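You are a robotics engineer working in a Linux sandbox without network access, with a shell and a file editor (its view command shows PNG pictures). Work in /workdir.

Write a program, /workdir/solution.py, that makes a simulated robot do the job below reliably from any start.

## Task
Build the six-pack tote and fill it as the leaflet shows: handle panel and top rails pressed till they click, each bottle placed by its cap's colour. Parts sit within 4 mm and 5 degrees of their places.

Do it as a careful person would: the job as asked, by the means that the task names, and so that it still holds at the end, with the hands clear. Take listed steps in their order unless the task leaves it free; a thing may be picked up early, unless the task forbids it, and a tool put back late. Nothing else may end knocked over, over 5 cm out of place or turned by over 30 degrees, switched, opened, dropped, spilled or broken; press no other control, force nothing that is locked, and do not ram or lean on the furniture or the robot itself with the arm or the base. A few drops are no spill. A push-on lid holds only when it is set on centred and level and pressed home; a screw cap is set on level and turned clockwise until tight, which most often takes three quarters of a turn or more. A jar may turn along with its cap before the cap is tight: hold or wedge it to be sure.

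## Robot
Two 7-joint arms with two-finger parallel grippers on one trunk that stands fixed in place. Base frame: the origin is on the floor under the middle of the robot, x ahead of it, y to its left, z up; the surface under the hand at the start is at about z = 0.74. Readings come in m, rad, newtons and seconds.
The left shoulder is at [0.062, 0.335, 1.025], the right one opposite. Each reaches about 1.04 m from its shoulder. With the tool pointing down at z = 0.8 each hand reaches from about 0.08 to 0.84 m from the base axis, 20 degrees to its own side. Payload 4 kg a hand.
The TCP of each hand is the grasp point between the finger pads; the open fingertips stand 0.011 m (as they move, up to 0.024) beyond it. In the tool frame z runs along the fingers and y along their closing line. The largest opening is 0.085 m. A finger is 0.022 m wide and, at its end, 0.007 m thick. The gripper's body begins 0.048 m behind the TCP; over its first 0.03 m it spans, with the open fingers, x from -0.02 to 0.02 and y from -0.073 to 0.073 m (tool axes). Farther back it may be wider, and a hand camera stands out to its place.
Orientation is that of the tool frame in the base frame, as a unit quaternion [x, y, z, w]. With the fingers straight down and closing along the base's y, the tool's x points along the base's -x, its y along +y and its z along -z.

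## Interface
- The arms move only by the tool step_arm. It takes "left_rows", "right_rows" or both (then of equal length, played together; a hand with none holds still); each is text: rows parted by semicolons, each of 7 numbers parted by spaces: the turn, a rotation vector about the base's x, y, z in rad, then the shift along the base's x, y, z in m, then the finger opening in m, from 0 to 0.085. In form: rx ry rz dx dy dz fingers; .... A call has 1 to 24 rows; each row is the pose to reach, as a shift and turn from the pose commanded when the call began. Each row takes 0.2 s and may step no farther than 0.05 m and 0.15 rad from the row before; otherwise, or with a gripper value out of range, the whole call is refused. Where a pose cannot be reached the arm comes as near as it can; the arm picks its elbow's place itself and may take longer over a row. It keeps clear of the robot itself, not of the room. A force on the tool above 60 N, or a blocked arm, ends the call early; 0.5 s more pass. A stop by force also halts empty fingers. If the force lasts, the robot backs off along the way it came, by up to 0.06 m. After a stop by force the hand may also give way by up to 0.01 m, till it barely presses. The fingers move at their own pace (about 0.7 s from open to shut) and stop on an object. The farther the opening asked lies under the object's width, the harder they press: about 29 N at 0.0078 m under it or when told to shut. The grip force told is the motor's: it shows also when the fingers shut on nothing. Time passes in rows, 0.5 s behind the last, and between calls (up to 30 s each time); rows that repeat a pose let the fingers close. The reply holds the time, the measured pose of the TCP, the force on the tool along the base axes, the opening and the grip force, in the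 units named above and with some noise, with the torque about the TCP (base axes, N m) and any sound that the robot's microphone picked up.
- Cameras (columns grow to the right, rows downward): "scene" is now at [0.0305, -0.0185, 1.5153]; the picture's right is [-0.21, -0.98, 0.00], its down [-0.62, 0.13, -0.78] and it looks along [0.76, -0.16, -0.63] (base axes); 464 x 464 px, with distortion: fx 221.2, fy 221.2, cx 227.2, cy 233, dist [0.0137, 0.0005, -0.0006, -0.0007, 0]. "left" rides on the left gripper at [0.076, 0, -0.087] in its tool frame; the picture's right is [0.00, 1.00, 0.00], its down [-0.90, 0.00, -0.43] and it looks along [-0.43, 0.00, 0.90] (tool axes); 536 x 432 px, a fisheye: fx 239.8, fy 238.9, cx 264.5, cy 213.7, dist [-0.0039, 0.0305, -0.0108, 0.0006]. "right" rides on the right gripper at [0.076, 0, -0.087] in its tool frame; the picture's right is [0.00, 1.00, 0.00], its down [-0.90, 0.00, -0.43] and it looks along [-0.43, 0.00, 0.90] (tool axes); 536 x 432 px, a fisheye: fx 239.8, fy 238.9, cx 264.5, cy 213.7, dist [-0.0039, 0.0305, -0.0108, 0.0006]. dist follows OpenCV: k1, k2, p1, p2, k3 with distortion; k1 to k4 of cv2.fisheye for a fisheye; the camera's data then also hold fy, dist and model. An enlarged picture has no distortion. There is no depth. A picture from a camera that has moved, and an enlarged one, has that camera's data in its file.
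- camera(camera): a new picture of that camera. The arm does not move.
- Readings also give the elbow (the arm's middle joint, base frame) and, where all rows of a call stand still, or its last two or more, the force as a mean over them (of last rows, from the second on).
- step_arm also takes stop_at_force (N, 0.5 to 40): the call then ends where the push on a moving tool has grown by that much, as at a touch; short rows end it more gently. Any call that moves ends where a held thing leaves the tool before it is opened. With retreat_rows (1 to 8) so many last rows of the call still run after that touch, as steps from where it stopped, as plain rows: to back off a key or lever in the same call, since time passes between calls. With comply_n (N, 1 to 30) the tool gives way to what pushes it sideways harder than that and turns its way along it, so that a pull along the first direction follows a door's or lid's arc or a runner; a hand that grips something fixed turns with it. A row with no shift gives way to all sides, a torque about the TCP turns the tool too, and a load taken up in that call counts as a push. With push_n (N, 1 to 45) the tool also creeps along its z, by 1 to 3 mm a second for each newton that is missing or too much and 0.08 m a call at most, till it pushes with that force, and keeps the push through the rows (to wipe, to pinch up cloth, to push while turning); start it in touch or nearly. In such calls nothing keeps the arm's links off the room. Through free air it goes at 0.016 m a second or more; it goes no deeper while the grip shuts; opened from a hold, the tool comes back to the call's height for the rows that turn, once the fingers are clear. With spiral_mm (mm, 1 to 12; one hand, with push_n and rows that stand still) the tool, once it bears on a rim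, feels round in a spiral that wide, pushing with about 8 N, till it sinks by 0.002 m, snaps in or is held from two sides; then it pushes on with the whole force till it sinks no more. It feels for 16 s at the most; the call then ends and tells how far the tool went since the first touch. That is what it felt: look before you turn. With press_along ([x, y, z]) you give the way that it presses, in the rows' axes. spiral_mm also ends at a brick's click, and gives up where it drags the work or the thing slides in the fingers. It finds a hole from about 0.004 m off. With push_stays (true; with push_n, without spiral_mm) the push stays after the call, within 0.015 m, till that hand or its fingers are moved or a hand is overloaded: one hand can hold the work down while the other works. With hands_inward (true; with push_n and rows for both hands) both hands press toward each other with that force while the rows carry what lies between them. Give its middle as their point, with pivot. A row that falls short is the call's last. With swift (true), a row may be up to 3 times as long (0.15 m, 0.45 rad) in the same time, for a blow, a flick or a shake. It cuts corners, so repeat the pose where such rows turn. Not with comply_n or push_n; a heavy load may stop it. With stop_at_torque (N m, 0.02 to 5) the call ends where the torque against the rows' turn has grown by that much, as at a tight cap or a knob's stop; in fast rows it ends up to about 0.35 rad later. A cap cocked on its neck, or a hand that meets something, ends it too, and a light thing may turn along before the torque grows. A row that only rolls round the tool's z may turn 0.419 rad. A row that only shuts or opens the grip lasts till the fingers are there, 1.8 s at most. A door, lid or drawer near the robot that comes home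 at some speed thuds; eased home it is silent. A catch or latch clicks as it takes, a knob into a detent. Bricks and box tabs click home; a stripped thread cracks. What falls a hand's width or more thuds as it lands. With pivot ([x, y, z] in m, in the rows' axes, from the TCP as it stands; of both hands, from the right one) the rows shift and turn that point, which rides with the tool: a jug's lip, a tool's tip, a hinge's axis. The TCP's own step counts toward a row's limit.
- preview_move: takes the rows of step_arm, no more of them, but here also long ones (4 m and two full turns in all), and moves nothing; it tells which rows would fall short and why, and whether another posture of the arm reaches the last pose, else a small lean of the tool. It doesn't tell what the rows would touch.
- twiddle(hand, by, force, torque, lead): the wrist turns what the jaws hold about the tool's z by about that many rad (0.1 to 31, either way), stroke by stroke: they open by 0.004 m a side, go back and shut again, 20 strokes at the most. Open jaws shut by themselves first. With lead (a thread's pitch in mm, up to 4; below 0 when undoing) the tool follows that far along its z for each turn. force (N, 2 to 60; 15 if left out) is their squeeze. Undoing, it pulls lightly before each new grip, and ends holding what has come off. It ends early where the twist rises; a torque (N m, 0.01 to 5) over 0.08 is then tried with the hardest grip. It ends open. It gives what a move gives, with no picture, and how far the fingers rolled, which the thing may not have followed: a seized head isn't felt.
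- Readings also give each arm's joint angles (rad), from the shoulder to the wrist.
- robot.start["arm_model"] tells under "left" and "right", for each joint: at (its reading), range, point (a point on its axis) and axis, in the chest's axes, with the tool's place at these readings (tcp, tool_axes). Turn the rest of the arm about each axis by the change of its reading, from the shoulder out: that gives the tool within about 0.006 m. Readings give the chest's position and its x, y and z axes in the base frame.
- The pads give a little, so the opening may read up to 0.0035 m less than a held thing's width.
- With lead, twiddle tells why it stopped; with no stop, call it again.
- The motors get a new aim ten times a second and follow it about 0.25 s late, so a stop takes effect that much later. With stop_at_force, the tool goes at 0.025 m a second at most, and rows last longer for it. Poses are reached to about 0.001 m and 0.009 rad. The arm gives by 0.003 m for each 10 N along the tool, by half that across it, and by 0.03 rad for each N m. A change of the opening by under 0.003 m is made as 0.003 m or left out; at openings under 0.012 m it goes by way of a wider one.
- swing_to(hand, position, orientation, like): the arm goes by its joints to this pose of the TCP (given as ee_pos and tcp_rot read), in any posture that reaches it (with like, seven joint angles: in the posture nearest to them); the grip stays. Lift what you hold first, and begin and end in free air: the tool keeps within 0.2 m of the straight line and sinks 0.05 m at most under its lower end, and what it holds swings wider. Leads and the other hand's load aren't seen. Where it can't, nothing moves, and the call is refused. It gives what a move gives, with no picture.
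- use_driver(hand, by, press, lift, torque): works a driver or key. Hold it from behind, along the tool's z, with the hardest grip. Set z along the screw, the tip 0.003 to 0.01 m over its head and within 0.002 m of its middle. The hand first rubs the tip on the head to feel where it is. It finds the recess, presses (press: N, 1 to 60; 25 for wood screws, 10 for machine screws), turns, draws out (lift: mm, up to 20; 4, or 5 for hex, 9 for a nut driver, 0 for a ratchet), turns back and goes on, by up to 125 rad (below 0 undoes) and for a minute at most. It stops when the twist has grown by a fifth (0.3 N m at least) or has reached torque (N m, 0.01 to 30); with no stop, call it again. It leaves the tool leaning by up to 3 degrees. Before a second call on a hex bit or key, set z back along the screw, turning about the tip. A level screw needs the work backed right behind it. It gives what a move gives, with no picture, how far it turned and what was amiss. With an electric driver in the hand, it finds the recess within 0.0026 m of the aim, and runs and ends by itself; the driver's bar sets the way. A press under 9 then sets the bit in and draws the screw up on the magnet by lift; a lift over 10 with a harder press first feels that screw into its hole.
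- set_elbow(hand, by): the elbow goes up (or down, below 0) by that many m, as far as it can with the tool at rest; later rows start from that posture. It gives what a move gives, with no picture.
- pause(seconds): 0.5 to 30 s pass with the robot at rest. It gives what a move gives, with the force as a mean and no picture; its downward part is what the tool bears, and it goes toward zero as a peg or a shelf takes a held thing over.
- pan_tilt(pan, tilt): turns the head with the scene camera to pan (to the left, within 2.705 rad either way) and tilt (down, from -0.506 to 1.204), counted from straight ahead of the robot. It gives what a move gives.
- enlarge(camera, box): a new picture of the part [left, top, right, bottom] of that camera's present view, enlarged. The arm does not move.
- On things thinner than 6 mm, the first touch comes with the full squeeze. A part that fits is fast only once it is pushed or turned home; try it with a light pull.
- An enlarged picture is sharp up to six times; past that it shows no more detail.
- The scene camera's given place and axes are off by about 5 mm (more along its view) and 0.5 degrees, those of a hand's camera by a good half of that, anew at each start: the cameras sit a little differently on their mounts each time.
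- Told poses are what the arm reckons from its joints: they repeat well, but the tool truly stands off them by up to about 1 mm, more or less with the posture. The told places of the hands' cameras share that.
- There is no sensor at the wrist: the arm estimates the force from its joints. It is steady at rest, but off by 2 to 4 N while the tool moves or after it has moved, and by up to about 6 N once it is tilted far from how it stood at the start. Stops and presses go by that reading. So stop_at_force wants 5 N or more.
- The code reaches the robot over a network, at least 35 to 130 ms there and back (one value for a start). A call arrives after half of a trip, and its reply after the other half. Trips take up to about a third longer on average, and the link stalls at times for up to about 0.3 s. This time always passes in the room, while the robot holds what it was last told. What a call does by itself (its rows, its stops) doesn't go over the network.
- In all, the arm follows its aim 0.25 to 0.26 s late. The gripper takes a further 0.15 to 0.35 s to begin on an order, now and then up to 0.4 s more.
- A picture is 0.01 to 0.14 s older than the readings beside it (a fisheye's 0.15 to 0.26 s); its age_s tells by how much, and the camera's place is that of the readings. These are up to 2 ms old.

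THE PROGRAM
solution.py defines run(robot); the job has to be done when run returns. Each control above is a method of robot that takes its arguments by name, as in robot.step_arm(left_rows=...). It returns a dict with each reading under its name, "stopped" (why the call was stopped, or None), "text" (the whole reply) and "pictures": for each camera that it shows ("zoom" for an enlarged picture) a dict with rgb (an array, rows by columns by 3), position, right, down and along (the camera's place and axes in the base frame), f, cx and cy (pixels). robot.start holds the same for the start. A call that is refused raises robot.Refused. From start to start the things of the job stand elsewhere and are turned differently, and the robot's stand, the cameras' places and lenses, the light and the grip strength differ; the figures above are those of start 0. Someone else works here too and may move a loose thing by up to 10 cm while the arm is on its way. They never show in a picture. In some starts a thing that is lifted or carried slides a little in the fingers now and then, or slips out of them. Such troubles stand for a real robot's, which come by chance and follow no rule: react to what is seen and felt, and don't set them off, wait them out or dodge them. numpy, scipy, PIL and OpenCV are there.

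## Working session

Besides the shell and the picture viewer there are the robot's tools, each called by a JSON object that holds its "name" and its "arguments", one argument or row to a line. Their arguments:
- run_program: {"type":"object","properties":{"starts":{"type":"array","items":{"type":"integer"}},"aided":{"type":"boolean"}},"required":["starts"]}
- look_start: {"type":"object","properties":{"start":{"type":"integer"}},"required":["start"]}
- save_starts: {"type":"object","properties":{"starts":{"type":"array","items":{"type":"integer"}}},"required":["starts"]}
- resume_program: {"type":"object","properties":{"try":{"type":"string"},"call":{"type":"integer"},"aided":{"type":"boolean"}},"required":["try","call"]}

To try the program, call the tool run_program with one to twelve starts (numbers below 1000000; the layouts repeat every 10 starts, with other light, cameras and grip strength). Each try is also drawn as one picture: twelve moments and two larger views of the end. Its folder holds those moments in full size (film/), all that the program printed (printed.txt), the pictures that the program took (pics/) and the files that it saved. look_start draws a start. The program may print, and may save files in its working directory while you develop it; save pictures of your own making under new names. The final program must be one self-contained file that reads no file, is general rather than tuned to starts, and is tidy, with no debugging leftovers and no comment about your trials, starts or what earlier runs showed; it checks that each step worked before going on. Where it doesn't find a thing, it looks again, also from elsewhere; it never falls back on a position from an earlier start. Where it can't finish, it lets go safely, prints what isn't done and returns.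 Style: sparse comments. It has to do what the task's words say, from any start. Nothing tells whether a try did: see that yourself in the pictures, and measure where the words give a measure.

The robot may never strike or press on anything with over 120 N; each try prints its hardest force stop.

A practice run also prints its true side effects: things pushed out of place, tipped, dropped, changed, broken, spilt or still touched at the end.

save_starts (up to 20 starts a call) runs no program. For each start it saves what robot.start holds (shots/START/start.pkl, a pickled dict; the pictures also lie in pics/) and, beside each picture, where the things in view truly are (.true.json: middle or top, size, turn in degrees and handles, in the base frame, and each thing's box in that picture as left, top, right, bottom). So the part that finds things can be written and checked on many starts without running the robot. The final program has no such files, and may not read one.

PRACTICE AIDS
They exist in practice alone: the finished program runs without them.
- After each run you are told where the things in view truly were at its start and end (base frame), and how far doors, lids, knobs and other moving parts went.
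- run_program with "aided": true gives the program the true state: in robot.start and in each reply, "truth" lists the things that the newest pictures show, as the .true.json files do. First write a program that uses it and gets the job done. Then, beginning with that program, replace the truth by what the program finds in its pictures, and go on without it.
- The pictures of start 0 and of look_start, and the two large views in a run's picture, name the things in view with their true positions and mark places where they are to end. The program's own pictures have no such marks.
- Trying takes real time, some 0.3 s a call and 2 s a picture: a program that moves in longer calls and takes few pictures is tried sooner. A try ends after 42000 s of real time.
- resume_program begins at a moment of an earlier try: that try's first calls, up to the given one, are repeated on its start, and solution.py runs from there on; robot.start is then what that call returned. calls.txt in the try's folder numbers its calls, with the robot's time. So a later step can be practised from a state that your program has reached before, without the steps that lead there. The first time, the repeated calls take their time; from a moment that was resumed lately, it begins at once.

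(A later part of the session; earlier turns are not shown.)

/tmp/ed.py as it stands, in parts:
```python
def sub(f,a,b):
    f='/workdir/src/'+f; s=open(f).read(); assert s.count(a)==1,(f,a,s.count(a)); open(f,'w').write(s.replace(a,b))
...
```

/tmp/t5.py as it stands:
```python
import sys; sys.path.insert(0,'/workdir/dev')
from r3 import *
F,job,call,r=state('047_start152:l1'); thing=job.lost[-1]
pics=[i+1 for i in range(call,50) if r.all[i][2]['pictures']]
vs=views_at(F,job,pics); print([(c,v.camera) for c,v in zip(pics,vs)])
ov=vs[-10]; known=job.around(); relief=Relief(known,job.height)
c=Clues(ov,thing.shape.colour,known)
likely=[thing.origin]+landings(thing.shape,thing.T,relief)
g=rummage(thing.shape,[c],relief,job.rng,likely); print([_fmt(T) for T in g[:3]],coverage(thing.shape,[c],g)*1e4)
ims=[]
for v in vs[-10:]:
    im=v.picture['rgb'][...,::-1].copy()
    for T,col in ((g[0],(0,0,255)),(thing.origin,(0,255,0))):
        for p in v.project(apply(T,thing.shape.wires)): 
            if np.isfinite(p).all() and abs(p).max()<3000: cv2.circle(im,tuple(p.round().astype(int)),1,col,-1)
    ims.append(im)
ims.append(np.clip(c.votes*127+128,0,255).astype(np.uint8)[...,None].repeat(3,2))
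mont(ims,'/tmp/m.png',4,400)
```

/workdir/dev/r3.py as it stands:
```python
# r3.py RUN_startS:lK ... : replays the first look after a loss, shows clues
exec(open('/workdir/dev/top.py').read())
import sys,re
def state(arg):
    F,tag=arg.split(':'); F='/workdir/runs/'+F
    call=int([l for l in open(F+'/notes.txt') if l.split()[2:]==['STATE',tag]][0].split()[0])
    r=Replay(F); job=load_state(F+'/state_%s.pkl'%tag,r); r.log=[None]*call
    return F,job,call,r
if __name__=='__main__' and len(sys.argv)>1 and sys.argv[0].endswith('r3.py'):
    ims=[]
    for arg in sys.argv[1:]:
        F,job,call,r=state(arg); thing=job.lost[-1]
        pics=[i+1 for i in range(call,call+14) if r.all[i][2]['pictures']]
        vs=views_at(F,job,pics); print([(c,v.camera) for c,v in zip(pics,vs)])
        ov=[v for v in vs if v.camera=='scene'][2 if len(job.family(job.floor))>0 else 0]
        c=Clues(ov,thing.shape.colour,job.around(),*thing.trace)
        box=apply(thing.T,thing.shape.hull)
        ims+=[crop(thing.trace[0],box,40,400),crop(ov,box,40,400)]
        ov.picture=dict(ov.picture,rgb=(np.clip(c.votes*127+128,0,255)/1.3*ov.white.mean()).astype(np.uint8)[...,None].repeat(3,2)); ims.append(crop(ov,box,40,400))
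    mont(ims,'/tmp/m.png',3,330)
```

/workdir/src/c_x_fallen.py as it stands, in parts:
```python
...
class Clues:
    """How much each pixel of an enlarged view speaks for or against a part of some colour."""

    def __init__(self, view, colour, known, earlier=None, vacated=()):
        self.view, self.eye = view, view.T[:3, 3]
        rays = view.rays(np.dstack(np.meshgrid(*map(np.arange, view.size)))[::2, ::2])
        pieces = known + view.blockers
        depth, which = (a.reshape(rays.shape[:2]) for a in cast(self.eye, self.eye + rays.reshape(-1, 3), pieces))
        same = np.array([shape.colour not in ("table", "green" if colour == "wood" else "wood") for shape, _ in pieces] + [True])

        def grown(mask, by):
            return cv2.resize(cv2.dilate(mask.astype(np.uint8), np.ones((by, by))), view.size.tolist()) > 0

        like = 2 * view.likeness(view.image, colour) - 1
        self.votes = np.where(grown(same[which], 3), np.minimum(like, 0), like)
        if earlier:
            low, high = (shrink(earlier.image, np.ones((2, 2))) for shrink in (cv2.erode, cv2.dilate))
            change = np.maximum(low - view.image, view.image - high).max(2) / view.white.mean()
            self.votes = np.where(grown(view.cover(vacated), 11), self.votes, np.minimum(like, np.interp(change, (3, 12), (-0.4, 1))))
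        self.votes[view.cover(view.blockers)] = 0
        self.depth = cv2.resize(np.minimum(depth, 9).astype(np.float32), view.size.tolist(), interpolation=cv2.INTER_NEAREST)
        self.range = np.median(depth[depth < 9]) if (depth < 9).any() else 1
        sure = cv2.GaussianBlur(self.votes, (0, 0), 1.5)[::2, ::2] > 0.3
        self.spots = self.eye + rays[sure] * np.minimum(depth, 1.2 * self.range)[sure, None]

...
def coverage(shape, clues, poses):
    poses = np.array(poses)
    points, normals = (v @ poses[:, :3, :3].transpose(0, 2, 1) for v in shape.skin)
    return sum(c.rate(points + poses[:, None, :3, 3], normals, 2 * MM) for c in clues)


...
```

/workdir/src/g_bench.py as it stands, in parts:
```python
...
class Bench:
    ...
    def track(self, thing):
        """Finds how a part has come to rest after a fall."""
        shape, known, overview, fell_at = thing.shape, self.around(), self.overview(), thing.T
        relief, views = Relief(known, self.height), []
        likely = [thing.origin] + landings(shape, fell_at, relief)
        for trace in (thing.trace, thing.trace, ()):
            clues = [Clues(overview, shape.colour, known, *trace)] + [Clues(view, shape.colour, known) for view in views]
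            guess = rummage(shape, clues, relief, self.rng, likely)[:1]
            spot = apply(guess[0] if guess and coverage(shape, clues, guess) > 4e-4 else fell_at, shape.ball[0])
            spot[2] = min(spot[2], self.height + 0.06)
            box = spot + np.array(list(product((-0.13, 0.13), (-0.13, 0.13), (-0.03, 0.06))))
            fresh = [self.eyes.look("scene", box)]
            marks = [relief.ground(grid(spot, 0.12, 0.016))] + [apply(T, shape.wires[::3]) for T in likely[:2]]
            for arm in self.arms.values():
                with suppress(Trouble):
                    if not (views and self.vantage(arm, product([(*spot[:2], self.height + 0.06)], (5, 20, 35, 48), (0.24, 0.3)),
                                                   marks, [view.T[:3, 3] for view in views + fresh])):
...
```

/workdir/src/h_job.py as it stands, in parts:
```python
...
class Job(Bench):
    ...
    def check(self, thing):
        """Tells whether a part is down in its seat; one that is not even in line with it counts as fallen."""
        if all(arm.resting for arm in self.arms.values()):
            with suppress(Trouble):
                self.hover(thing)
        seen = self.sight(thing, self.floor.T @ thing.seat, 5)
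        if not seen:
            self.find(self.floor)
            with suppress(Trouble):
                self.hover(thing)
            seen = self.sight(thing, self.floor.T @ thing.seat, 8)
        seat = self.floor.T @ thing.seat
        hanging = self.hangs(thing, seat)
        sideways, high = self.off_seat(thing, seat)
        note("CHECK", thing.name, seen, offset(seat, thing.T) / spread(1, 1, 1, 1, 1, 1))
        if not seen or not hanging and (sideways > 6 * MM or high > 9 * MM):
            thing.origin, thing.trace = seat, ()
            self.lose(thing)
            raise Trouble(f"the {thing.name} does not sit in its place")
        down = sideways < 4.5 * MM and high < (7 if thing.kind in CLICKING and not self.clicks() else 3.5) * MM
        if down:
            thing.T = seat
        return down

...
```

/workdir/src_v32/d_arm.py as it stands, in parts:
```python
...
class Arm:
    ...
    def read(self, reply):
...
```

View /tmp/m.png

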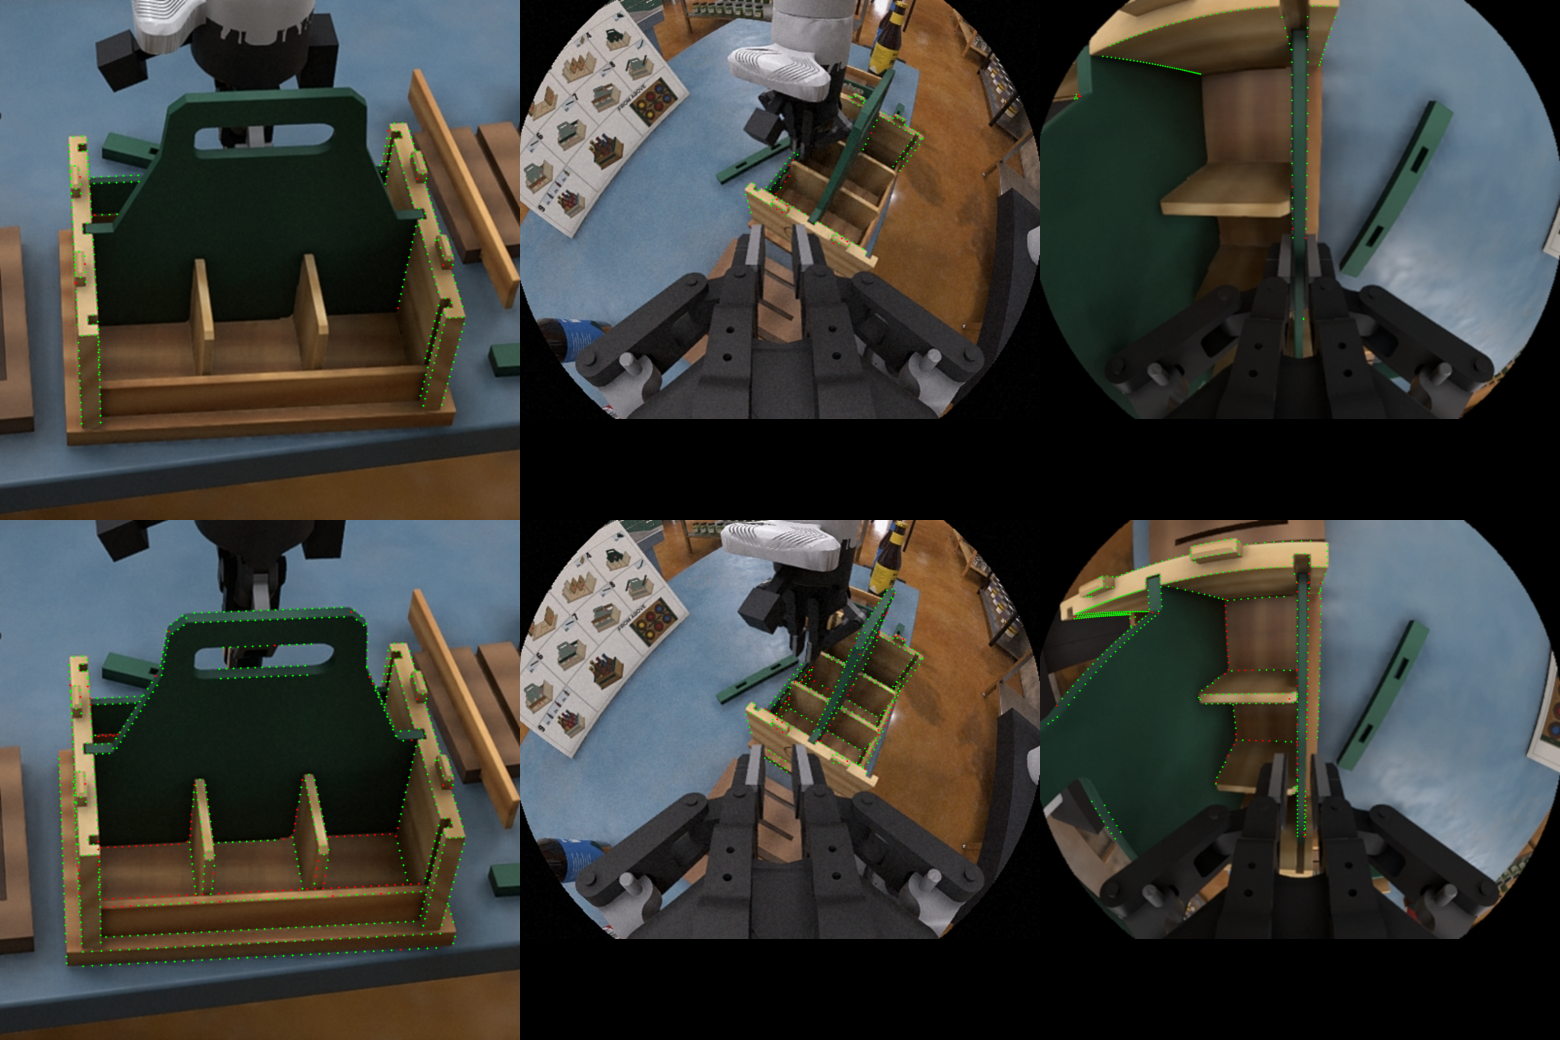

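```bash
cd /workdir; sed -i 's/\[_fmt(T) for T in g\[:3\]\]/[T[:3,3] for T in g[:3]]/' /tmp/t5.py; python3 /tmp/t5.py && echo ok
```

```text
[(2, 'scene'), (3, 'scene'), (4, 'scene'), (5, 'scene'), (6, 'scene'), (7, 'scene'), (8, 'scene'), (9, 'scene'), (15, 'left'), (21, 'right'), (24, 'scene'), (29, 'left'), (36, 'right'), (38, 'scene'), (43, 'left'), (49, 'right')]
[array([ 0.44, -0.19,  0.76]), array([ 0.48, -0.19,  0.75]), array([ 0.45, -0.23,  0.75])] [19.66 18.69 18.24 17.21 16.97 17.18]
ok
```

View /tmp/m.png

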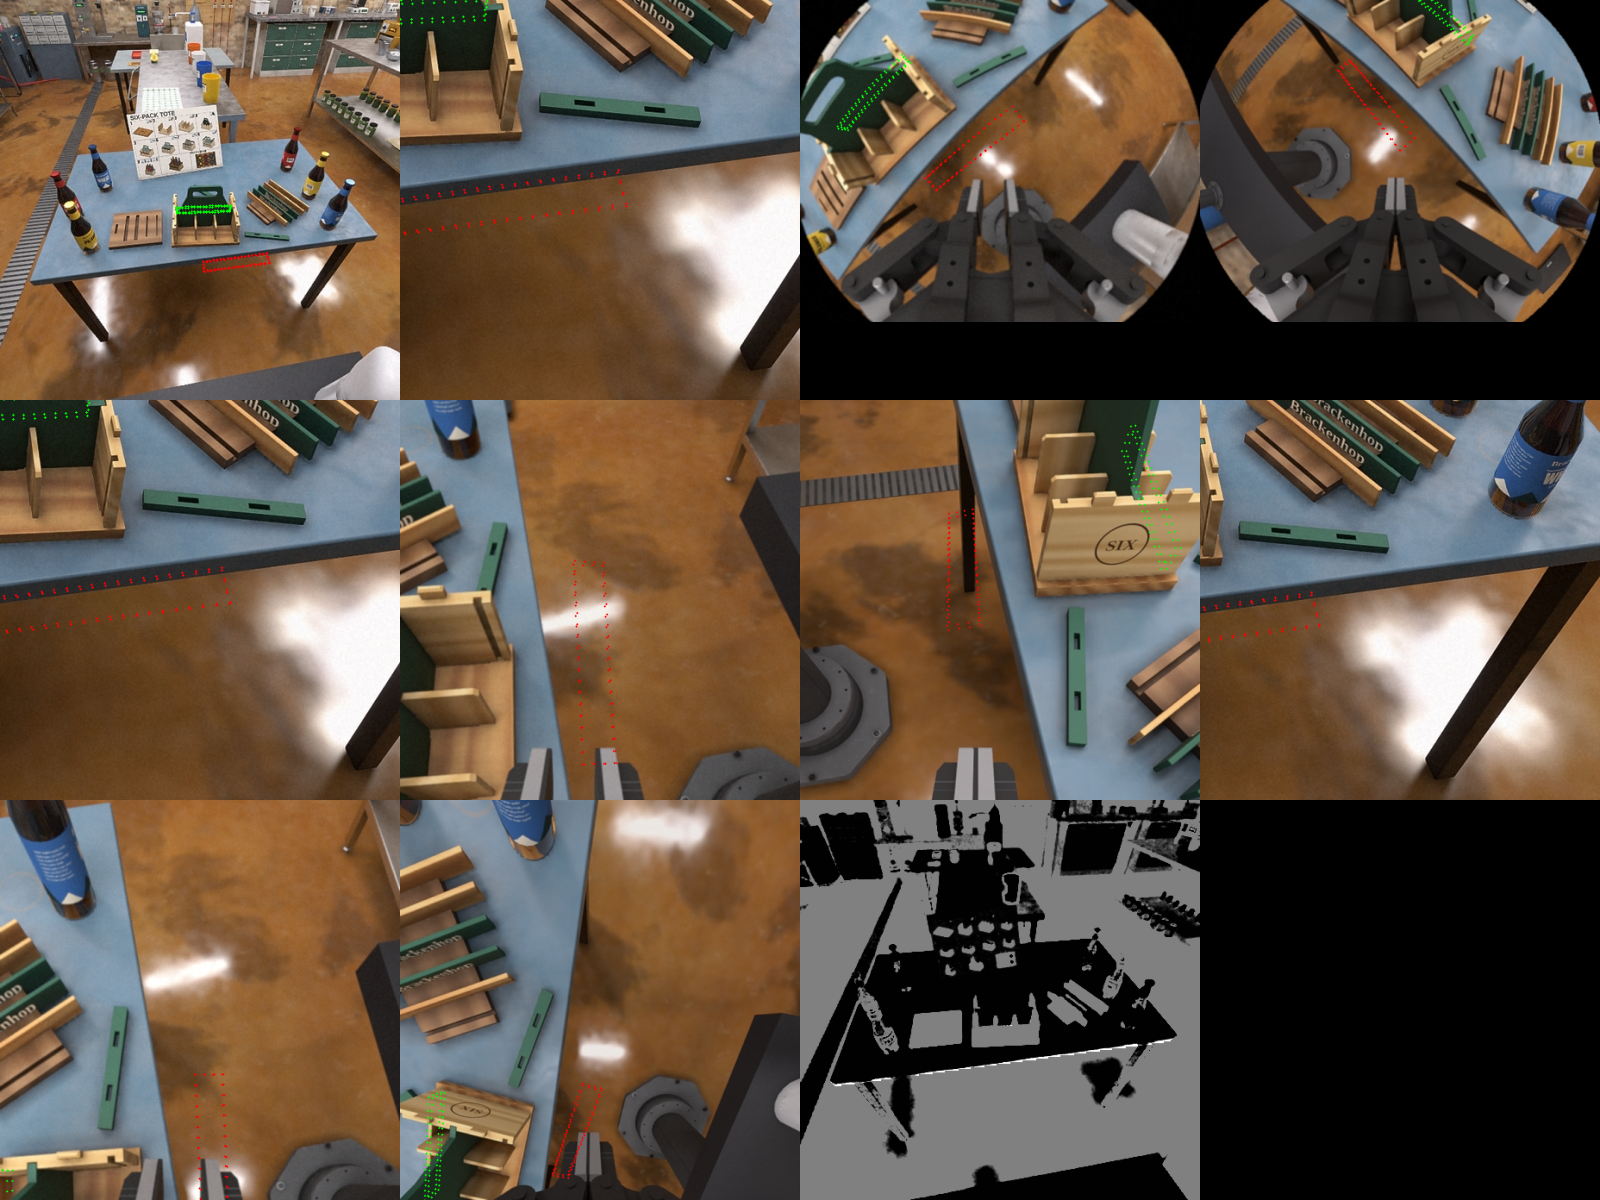

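```bash
cd /workdir; cat > /tmp/e8.py <<'EOF'
exec(open('/tmp/ed.py').read())
sub('c_x_fallen.py','''    """How much each pixel of an enlarged view speaks for or against a part of some colour."""''',
'''    """How much each pixel of an enlarged view speaks for or against a part of some colour; the last of the known pieces is the table."""''')
sub('c_x_fallen.py','''else "wood") for shape, _ in pieces] + [True])
''','''else "wood") for shape, _ in pieces] + [True])
        sides = np.array([plane for plane in known[-1][0].solids[0] if abs(plane[2]) < 0.5])
        on_rim = ((self.eye + rays * np.minimum(depth, 9)[..., None]) @ sides[:, :3].T + sides[:, 3]).max(2) > -0.018
''')
sub('c_x_fallen.py','grown(same[which], 3)','grown(same[which] | on_rim, 3)')
sub('g_bench.py','for trace in (thing.trace, thing.trace, ()):','for trace, least in ((thing.trace, 4e-4), (thing.trace, 4e-4), (thing.trace, np.inf), ((), 4e-4)):')
sub('g_bench.py','coverage(shape, clues, guess) > 4e-4 else','coverage(shape, clues, guess) > least else')
sub('h_job.py','thing.origin, thing.trace = seat, ()','thing.origin = seat')
EOF
python3 /tmp/e8.py; grep -n "Clues(" src/*.py | cut -c1-190; python3 /tmp/t5.py;  dev/b.sh "['046_start152/state_e1']" 6
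```

```text
src/g_bench.py:286:            clues = [Clues(overview, shape.colour, known, *trace)] + [Clues(view, shape.colour, known) for view in views]
src/g_bench.py:300:            clues += [Clues(view, shape.colour, known) for view in fresh]
src/h_job.py:344:        order = np.argsort(-coverage(thing.shape, [Clues(view, thing.shape.colour, self.around(thing))], poses)) if poses else []
[(2, 'scene'), (3, 'scene'), (4, 'scene'), (5, 'scene'), (6, 'scene'), (7, 'scene'), (8, 'scene'), (9, 'scene'), (15, 'left'), (21, 'right'), (24, 'scene'), (29, 'left'), (36, 'right'), (38, 'scene'), (43, 'left'), (49, 'right')]Traceback (most recent call last):
  File "/tmp/t5.py", line 9, in <module>
    g=rummage(thing.shape,[c],relief,job.rng,likely); print([T[:3,3] for T in g[:3]],coverage(thing.shape,[c],g)*1e4)
                                                                                     ~~~~~~~~^^^^^^^^^^^^^^^^^^^
  File "/workdir/src/c_x_fallen.py", line 67, in coverage
    points, normals = (v @ poses[:, :3, :3].transpose(0, 2, 1) for v in shape.skin)
    ^^^^^^^^^^^^^^^
  File "/workdir/src/c_x_fallen.py", line 67, in <genexpr>
    points, normals = (v @ poses[:, :3, :3].transpose(0, 2, 1) for v in shape.skin)
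                           ~~~~~^^^^^^^^^^^
IndexError: too many indices for array: array is 1-dimensional, but 3 were indexed
```

{"name": "resume_program", "arguments": {
  "try": "046_start152",
  "call": 462
}}

```text
start 152: the program ran to its end; ended at 868 s after 25 calls; force stops 0; side effects: none; picture: runs/048_start152/film.png
truly, at the start (base frame, m): tote floor middle [0.709, -0.131, 0.748], turned -96.0 degrees; end panel middle [0.661, 0.135, 0.806], turned -91.0 degrees; cross divider middle [0.659, 0.059, 0.787], turned -1.0 degrees; end panel middle [0.662, 0.173, 0.806], turned -91.0 degrees; cross divider middle [0.66, 0.097, 0.787], turned -1.0 degrees; plain slat middle [0.664, -0.353, 0.762], turned 27.0 degrees; plain slat middle [0.679, -0.384, 0.762], turned 27.0 degrees; name slat middle [0.694, -0.414, 0.762], turned 27.0 degrees; name slat middle [0.71, -0.444, 0.762], turned 27.0 degrees; plain slat middle [0.725, -0.475, 0.762], turned 27.0 degrees; plain slat middle [0.74, -0.505, 0.762], turned 27.0 degrees; yellow-capped bottle middle [0.6, 0.298, 0.853], turned -28.0 degrees; red-capped bottle middle [0.761, 0.382, 0.853], turned -63.0 degrees; blue-capped bottle middle [0.921, 0.286, 0.853], turned -67.0 degrees; yellow-capped bottle middle [0.74, -0.607, 0.853], turned 91.0 degrees; red-capped bottle middle [0.942, -0.589, 0.853], turned 135.0 degrees
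truly, at the end (base frame, m): tote floor middle [0.63, -0.121, 0.748], turned -96.0 degrees; end panel middle [0.64, -0.013, 0.804], turned 85.0 degrees; cross divider middle [0.634, -0.086, 0.785], turned -5.0 degrees; end panel middle [0.62, -0.228, 0.804], turned -96.0 degrees; cross divider middle [0.627, -0.156, 0.785], turned -5.0 degrees; plain slat middle [0.701, -0.127, 0.772], turned 84.0 degrees; plain slat middle [0.679, -0.384, 0.762], turned 27.0 degrees; name slat middle [0.694, -0.415, 0.762], turned 27.0 degrees; name slat middle [0.71, -0.445, 0.762], turned 27.0 degrees; plain slat middle [0.725, -0.475, 0.762], turned 27.0 degrees; plain slat middle [0.74, -0.506, 0.762], turned 27.0 degrees; yellow-capped bottle middle [0.6, 0.298, 0.853], turned -28.0 degrees; red-capped bottle middle [0.761, 0.382, 0.853], turned -63.0 degrees; blue-capped bottle middle [0.921, 0.286, 0.853], turned -67.0 degrees; yellow-capped bottle middle [0.74, -0.607, 0.853], turned 91.0 degrees; red-capped bottle middle [0.942, -0.589, 0.853], turned 135.0 degrees
```

```bash
cd /workdir; cut -c1-190 runs/048_start152/notes.txt | tail -12; tail -12 runs/048_start152/printed.txt | cut -c1-200
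```

```text
   1  814 STATE l1
  14  840 marks [52. 20. 18. 15. -0.] 0
  14  840 match plain slat 0.88 120 [699.4 -127.9 772.7|-2.83 -0.44 -95.63]
  14  840 marks [52.] 0
  14  840 match plain slat 0.88 120 [699.3 -127.9 773.6|-2.97 -0.97 -95.68]
  14  840 TRACKED plain slat [698.5 -128.0 757.6|-2.97 -0.97 -95.68] [-1.41]
  14  840 STATE t1
  14  840 ADOPT plain slat
  20  859 sight 0.92 1158 0.91 108 [-0.91 -0.08  0.05 -0.01  0.02 -0.06] [ 0.    1.18 -1.07 -0.11  0.1   0.65]
  20  859 CHECK plain slat True [ 0.26 -0.71  0.7  -3.08 -0.93  0.48]
  20  859 STATE 6
  24  868 DONE
```

```bash
cd /workdir; ls; ls src; wc -l src/*; cp -r src src_v33; cat dev/final.py | head -80
```

```text
dev
pics
runs
shots
solution.py
src
src_v19
src_v24
src_v25
src_v27
src_v28
src_v29
src_v30
src_v31
src_v32
start0
a_geom.py
b_shapes.py
c_vision.py
c_x_fallen.py
d_arm.py
e_eyes.py
f_plan.py
g_bench.py
h_job.py
   117 src/a_geom.py
   299 src/b_shapes.py
   325 src/c_vision.py
   117 src/c_x_fallen.py
   190 src/d_arm.py
    62 src/e_eyes.py
   348 src/f_plan.py
   444 src/g_bench.py
  1037 src/h_job.py
  2939 total
# writes the tidy solution.py: the sources without the notes
import ast,glob,sys
src=''.join(open(f).read() for f in sorted(glob.glob('/workdir/src/[a-y]_*.py')))
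def only_note(s):
    if isinstance(s,ast.Expr): return isinstance(s.value,ast.Call) and getattr(s.value.func,'id',None)=='note'
    return isinstance(s,ast.If) and not s.orelse and all(map(only_note,s.body))
drop=set()
for n in ast.walk(ast.parse(src)):
    if only_note(n): drop|=set(range(n.lineno-1,n.end_lineno))
out=''.join(l for i,l in enumerate(src.splitlines(True)) if i not in drop).rstrip()+'\n'
tree=ast.parse(out); assert 'note(' not in out
for f in ast.walk(tree):
    if isinstance(f,ast.FunctionDef):
        names=[n for n in ast.walk(f) if isinstance(n,ast.Name)]
        un={n.id for n in names if isinstance(n.ctx,ast.Store)}-{n.id for n in names if isinstance(n.ctx,ast.Load)}-{'_'}
        if un: print('unused in',f.name,un)
import re
for n in set(re.findall(r'def (\w+)',out))|{t.id for s in tree.body if isinstance(s,ast.Assign) for x in s.targets for t in ast.walk(x) if isinstance(t,ast.Name)}|{a.name for s in tree.body if isinstance(s,ast.ImportFrom) for a in s.names}:
    if len(re.findall(r'\b'+n+r'\b',out))<2 and n!='run': print('never used',n)
open(sys.argv[1] if len(sys.argv)>1 else '/workdir/solution.py','w').write(out); print(len(out.splitlines()),'lines, longest',max(map(len,out.splitlines())))
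```

```bash
cd /workdir; cat dev/dry.py | head -120; cat dev/b.sh; cat dev/inj.py
```

```text
# dry.py SEED0 SEED1 : plans the whole job on random layouts, with an ideal robot and no pictures
import sys,time,os
os.environ['OMP_NUM_THREADS']=os.environ['OPENBLAS_NUM_THREADS']='1'
exec(open('/workdir/dev/top.py').read())
cv2.setNumThreads(1)
LOG=[]; RISK={}
def note(*a): LOG.append(' '.join(map(_fmt,a)))
START=pickle.load(open('/workdir/runs/025_start30/log.pkl','rb'))['start']
class Fake:
    class Refused(Exception): pass
    start=START
def layout(seed,wide=1.0):
    rng=np.random.default_rng(seed); job=Job(Fake()); job.height=0.74
    job.rim=np.array([(.495,-.76),(1.2,-.76),(1.2,.47),(.495,.47)],np.float32)
    job.table=Shape('table').solid([(*c/MM,z) for c in job.rim for z in (-40,0)])
    g=grid(np.array([.8,0]),.96,.012); g=np.c_[g,np.full(len(g),.74)]; job.top=g[job.on_table(g,.01)]
    def rack(name,shape,kinds,pitch,foot):
        base=Thing(name,shape,np.eye(4)); return [base]+[part(k,flat(0,(i-(len(kinds)-1)/2)*pitch,foot,0),base) for i,k in enumerate(kinds)]
    B=BOTTLES
    while True:
        spec=[([Thing('floor',FLOOR,np.eye(4))],(.69,.755),(-.2,-.12),(-8,8)),([Thing('leaflet',LEAFLET,np.eye(4))],(.94,1.02),(-.18,-.02),(-12,12)),
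          (rack('panel rack',PANEL_RACK,[CROSS_DIVIDER]*2+[END_PANEL]*2+[HANDLE_PANEL],.038,.018),(.6,.75),(.05,.16),(-22,22)),
          (rack('slat rack',SLAT_RACK,[PLAIN]*2+[NAMED]*2+[PLAIN]*2,.034,.006),(.63,.78),(-.48,-.38),(-29,29)),
          ([part(TOP_RAIL,np.eye(4))],(.53,.62),(-.34,-.04),(55,125)),([part(TOP_RAIL,np.eye(4))],(.85,.95),(-.26,-.04),(55,125) if rng.random()<.8 else (0,180)),
          ([part(B['yellow'],np.eye(4))],(.555,.64),(.26,.41),(0,0)),([part(B['red'],np.eye(4))],(.62,.78),(.25,.41),(0,0)),([part(B['blue'],np.eye(4))],(.8,.96),(.14,.41),(0,0)),
          ([part(B['blue'],np.eye(4))],(.555,.66),(-.725,-.56),(0,0)),([part(B['yellow'],np.eye(4))],(.62,.78),(-.72,-.56),(0,0)),([part(B['red'],np.eye(4))],(.81,.96),(-.72,-.54),(0,0))]
        job.things=[]
        for things,xs,ys,yaws in spec:
            for _ in range(60):
                put(things,flat(rng.uniform(*xs),rng.uniform(*ys),.74+.016*(things[0].name=='floor'),rng.uniform(*yaws)))
                pts=np.vstack([apply(T,s.wires) for s,T in pieces_of(things)])
                if job.clearance(pieces_of(job.things))(pts).min()>(.018 if things[0].round else .011): break
            else: break
            job.things+=things
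        else: break
    job.floor,job.leaflet=job.things[:2]
    for a in job.arms.values(): a.T=a.aim=a.rest; a.elbow=a.posture(a.T)[1]; a.q=a.posture(a.T)[2]; a.job=job
    job.steps=WOODWORK+RAILS+[(BOTTLES[(CAPS*2)[i]],CELLS[i]) for i in (1,0,2,4,3,5)]
    return job
def go(self,T):
    self.T=self.aim=T; sw=self.swivel(T); _,self.elbow,self.q=self.posture(T,sw)
    if self.load: self.load.T=T@self.hold
def send(self,poses,**o):
    job=self.job
    for T in poses:
        s=max(self.slack(T),self.slack(T,OUTWARD))
        if s<-.008: note('REACH',self.name,s/MM,T,sys._getframe(2).f_code.co_name); break
    if not o:
        obs=job.around(self.load)+job.other(self).pieces()
        for T in list(poses)[1::2]:
            g=gap(hand_at(T,self.width),obs,.001)
            if g<-.0015: note('BUMP',self.name,g/MM,T,sys._getframe(2).f_code.co_name); break
    if self.load and sys._getframe(2).f_code.co_name=='travel':
        P=[self.aim@self.hold]+[T@self.hold for T in poses]; c=self.load.shape.ball[0]
        for a,b in zip(P,P[1:]):
            low=min(apply(b@t,s.hull)[:,2].min() for s,t in self.load.pieces)-job.height; ds=max(np.linalg.norm(apply(a-b,self.load.shape.hull),axis=1).max(),0)
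            RISK.setdefault((len(job.steps)-len(job.missing()),self.load.name),[]).append((ds,low,apply(b,c)[0]))
    T=poses[-1]
    if self.load and 'stop_at_force' in o:
        low=min(apply(T@self.hold@t,s.hull)[:,2].min() for s,t in self.load.pieces)
        if low<job.height: T=raised(T,job.height-low)
    go(self,T)
def grip(self,o): self.opening=self.width=o; return o
def seize(self,thing,grasp,width):
    self.opening=0; self.width=self.held_width=width; self.load=thing; self.hold=inv(self.T)@thing.T; return True
Arm.send,Arm.grip,Arm.seize=send,grip,seize
Arm.swing=lambda self,T,sw=0: (note('swing',self.name,sys._getframe(1).f_code.co_name),go(self,T))
Arm.raise_elbow=lambda self:None
Arm.flipped=Arm.wound=False
Eyes.look=lambda *a,**k:None
Bench.measure=lambda *a,**k:1
Bench.locate=Job.sight=Job.gauge=lambda *a,**k:True
Bench.review=lambda self:self.park_free()
_press=Job.press
def press(self,thing):
    arm,touch=self.touch(thing,0); arm.heard.append('click'); arm.move(raised(touch,.04))
Job.press=press
def fit(*a,**k): pass
def persist(self,step):
    seen=[]
    def once():
        if len(seen)>4: raise RuntimeError('gave up: '+seen[-1])
        try: return step()
        except Trouble as e: seen.append(str(e)); raise
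    return _persist(self,once)
Job.persist=persist
_watch=Job.watch
def watch(self,holder,goal):
    _watch(self,holder,goal)
    if self.other(holder).resting: note('NOWATCH',holder.load.name)
Job.watch=watch
def dry(seed):
    job=layout(seed); del LOG[:]; RISK.clear(); t0=time.time(); im=top(pieces_of(job.things),job.rim); res='ok'
    try:
        for arm in job.arms.values():
            for heading,lean,height in ((20*arm.side-20,45,.14),(-95*arm.side,25,.17),(-20*arm.side,10,.17)): job.peer(arm,job.floor.T[:3,3],heading,lean,height)
            job.park(arm)
        job.persist(job.make_room); job.build(); job.let_go()
    except Exception as e: res='FAIL %r'%e; LOG.append(_tb.format_exc())
    os.makedirs('/tmp/dry',exist_ok=True); cv2.imwrite('/tmp/dry/%d.png'%seed,np.hstack([im,top(pieces_of(job.things),job.rim)])); open('/tmp/dry/%d.txt'%seed,'w').write('\n'.join(LOG)+'\n')
    R={k:np.array(v) for k,v in RISK.items()}
    if os.environ.get('RISK'): print(' '.join('%s:%d/%d/%d'%(k[1][:1]+k[1].split()[-1][:1],100*v[:,0].sum(),100*v[:,1].max(),100*v[:,2].min()) for k,v in R.items()),'risk %.3f'%sum((v[:,0]*v[:,1]).sum() for v in R.values()))
    odd=[l[:60] for l in LOG if l.split()[0] in ('AGAIN','REACH','BUMP','NOWATCH') or 'withdraw' in l]
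    print(seed,res,19-len(job.missing()),'%.0fs'%(time.time()-t0),'maxcost %.1f'%max([0]+[float(re.search(r'(left|right) (\S+)',l)[2]) for l in LOG if l.startswith('PLAN')]),sorted(set(odd))[:5],flush=True)
    return job
import re
if __name__=='__main__' and sys.argv[0].endswith('dry.py'):
    for seed in range(int(sys.argv[1]),int(sys.argv[2])): dry(seed)
#!/bin/sh
# b.sh RESUME LAST [extra files]
cd /workdir; R="$1"; L="$2"; shift; shift
sed "1s|.*|RESUME, LAST = $R, $L|" dev/m1.py > /tmp/m1x.py; dev/build.sh /tmp/m1x.py "$@"
# lets parts go on the way, to practise getting them back
INJ = dict(rows=None, picks=0, at=None)
_send, _take = Arm.send, Job.take
def send(self, poses, **options):
    if self.load and INJ['rows'] is not None:
        k = INJ['rows']; INJ['rows'] -= len(poses)
        if k < len(poses) and not options:
            INJ['rows'] = None; k = max(k, 0)
            poses = (list(poses) + [poses[-1]] * 3)[:k + 3]
            rows = [[*Rotation.from_matrix(T[:3, :3] @ self.aim[:3, :3].T).as_rotvec(), *(T[:3, 3] - self.aim[:3, 3]), 0 if i < k else min(self.held_width + 0.008, WIDE)] for i, T in enumerate(poses)]
            self.read(self.robot.step_arm(**{self.name + "_rows": "; ".join(" ".join(f"{x:.5f}" for x in row) for row in rows[:24])}))
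            self.aim = self.T; thing, self.load = self.load, None
            self.grip(0); self.load = thing
            note('LET', thing.name, thing.T); raise Slipped(self)
    return _send(self, poses, **options)
def take(self, thing, plan):
    if INJ['at'] is None:
        s = self.robot.start; p = next(iter(s['pictures'].values()))
        INJ['rng'] = rng = np.random.default_rng(int(p['f'] * 1e4) + SALT)
        a = int(rng.integers(*FIRST)); INJ['at'] = [a, a + int(rng.integers(1, 3))]; note('INJECT', INJ['at'])
    INJ['rows'] = None
    if not thing.fallen and (RAILS_TOO or thing.kind is not TOP_RAIL):
        INJ['picks'] += 1
        if INJ['picks'] in INJ['at']: INJ['rows'] = int(INJ['rng'].integers(*ROWS))
    return _take(self, thing, plan)
Arm.send, Job.take = send, take
def before_step(job):
    global LAST
    if INJ['at'] and INJ['picks'] + 1 >= INJ['at'][1] and not any(t.fallen for t in job.things): LAST = min(LAST, job.done + 1)
SALT, FIRST, ROWS, RAILS_TOO = 3, (5, 11), (8, 26), False
```

```bash
cd /workdir; (RISK=1 timeout 560 python3 dev/dry.py 0 2 > /tmp/dryA.txt 2>&1 &) ; RISK=1 timeout 560 python3 dev/dry.py 2 4 > /tmp/dryB.txt 2>&1; sleep 5; cat /tmp/dryA.txt /tmp/dryB.txt
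```

```text
tr:76/19/53 ep:46/10/62 ep:71/13/60 dd:47/13/61 dd:33/13/62 hp:72/14/61 ps:36/13/68 ps:61/16/54 ns:45/13/68 ns:70/15/54 ps:50/13/68 ps:67/16/54 tr:44/14/60 tr:49/14/53 rb:60/14/66 yb:71/15/67 bb:51/17/61 rb:52/16/57 yb:45/18/58 bb:109/27/56 risk 1.310
0 ok 19 208s maxcost 1.4 []
tr:21/2/54 ep:44/10/60 ep:70/14/62 dd:47/14/62 dd:35/13/61 hp:51/12/61 ps:42/13/68 ps:57/14/54 ns:50/14/68 ns:68/15/54 ps:57/13/68 ps:73/15/54 tr:37/14/58 tr:43/16/60 rb:86/21/66 yb:76/28/65 bb:44/19/62 rb:57/16/56 yb:52/18/55 bb:103/27/50 risk 1.341
1 ok 19 179s maxcost 3.3 []
tr:19/3/54 ep:59/10/58 ep:65/13/60 dd:42/13/61 dd:31/13/62 hp:59/12/62 ps:39/13/66 ps:64/16/54 ns:46/13/66 ns:60/15/55 ps:55/14/66 ps:66/17/55 tr:16/14/60 tr:50/16/63 rb:52/15/66 yb:83/28/62 bb:57/17/61 rb:76/26/57 yb:51/17/58 bb:98/27/55 risk 1.326
2 ok 19 198s maxcost 1.6 []
tr:81/5/53 ep:47/10/62 ep:64/15/62 dd:51/17/62 dd:34/14/61 hp:54/14/62 ps:48/13/69 ps:52/20/55 ns:49/13/69 ns:60/14/55 ps:54/14/69 ps:60/14/54 tr:31/14/62 tr:78/16/51 rb:50/16/67 yb:96/27/65 bb:52/19/56 rb:62/16/57 yb:46/16/57 bb:96/26/57 risk 1.439
3 ok 19 185s maxcost 1.5 []
```

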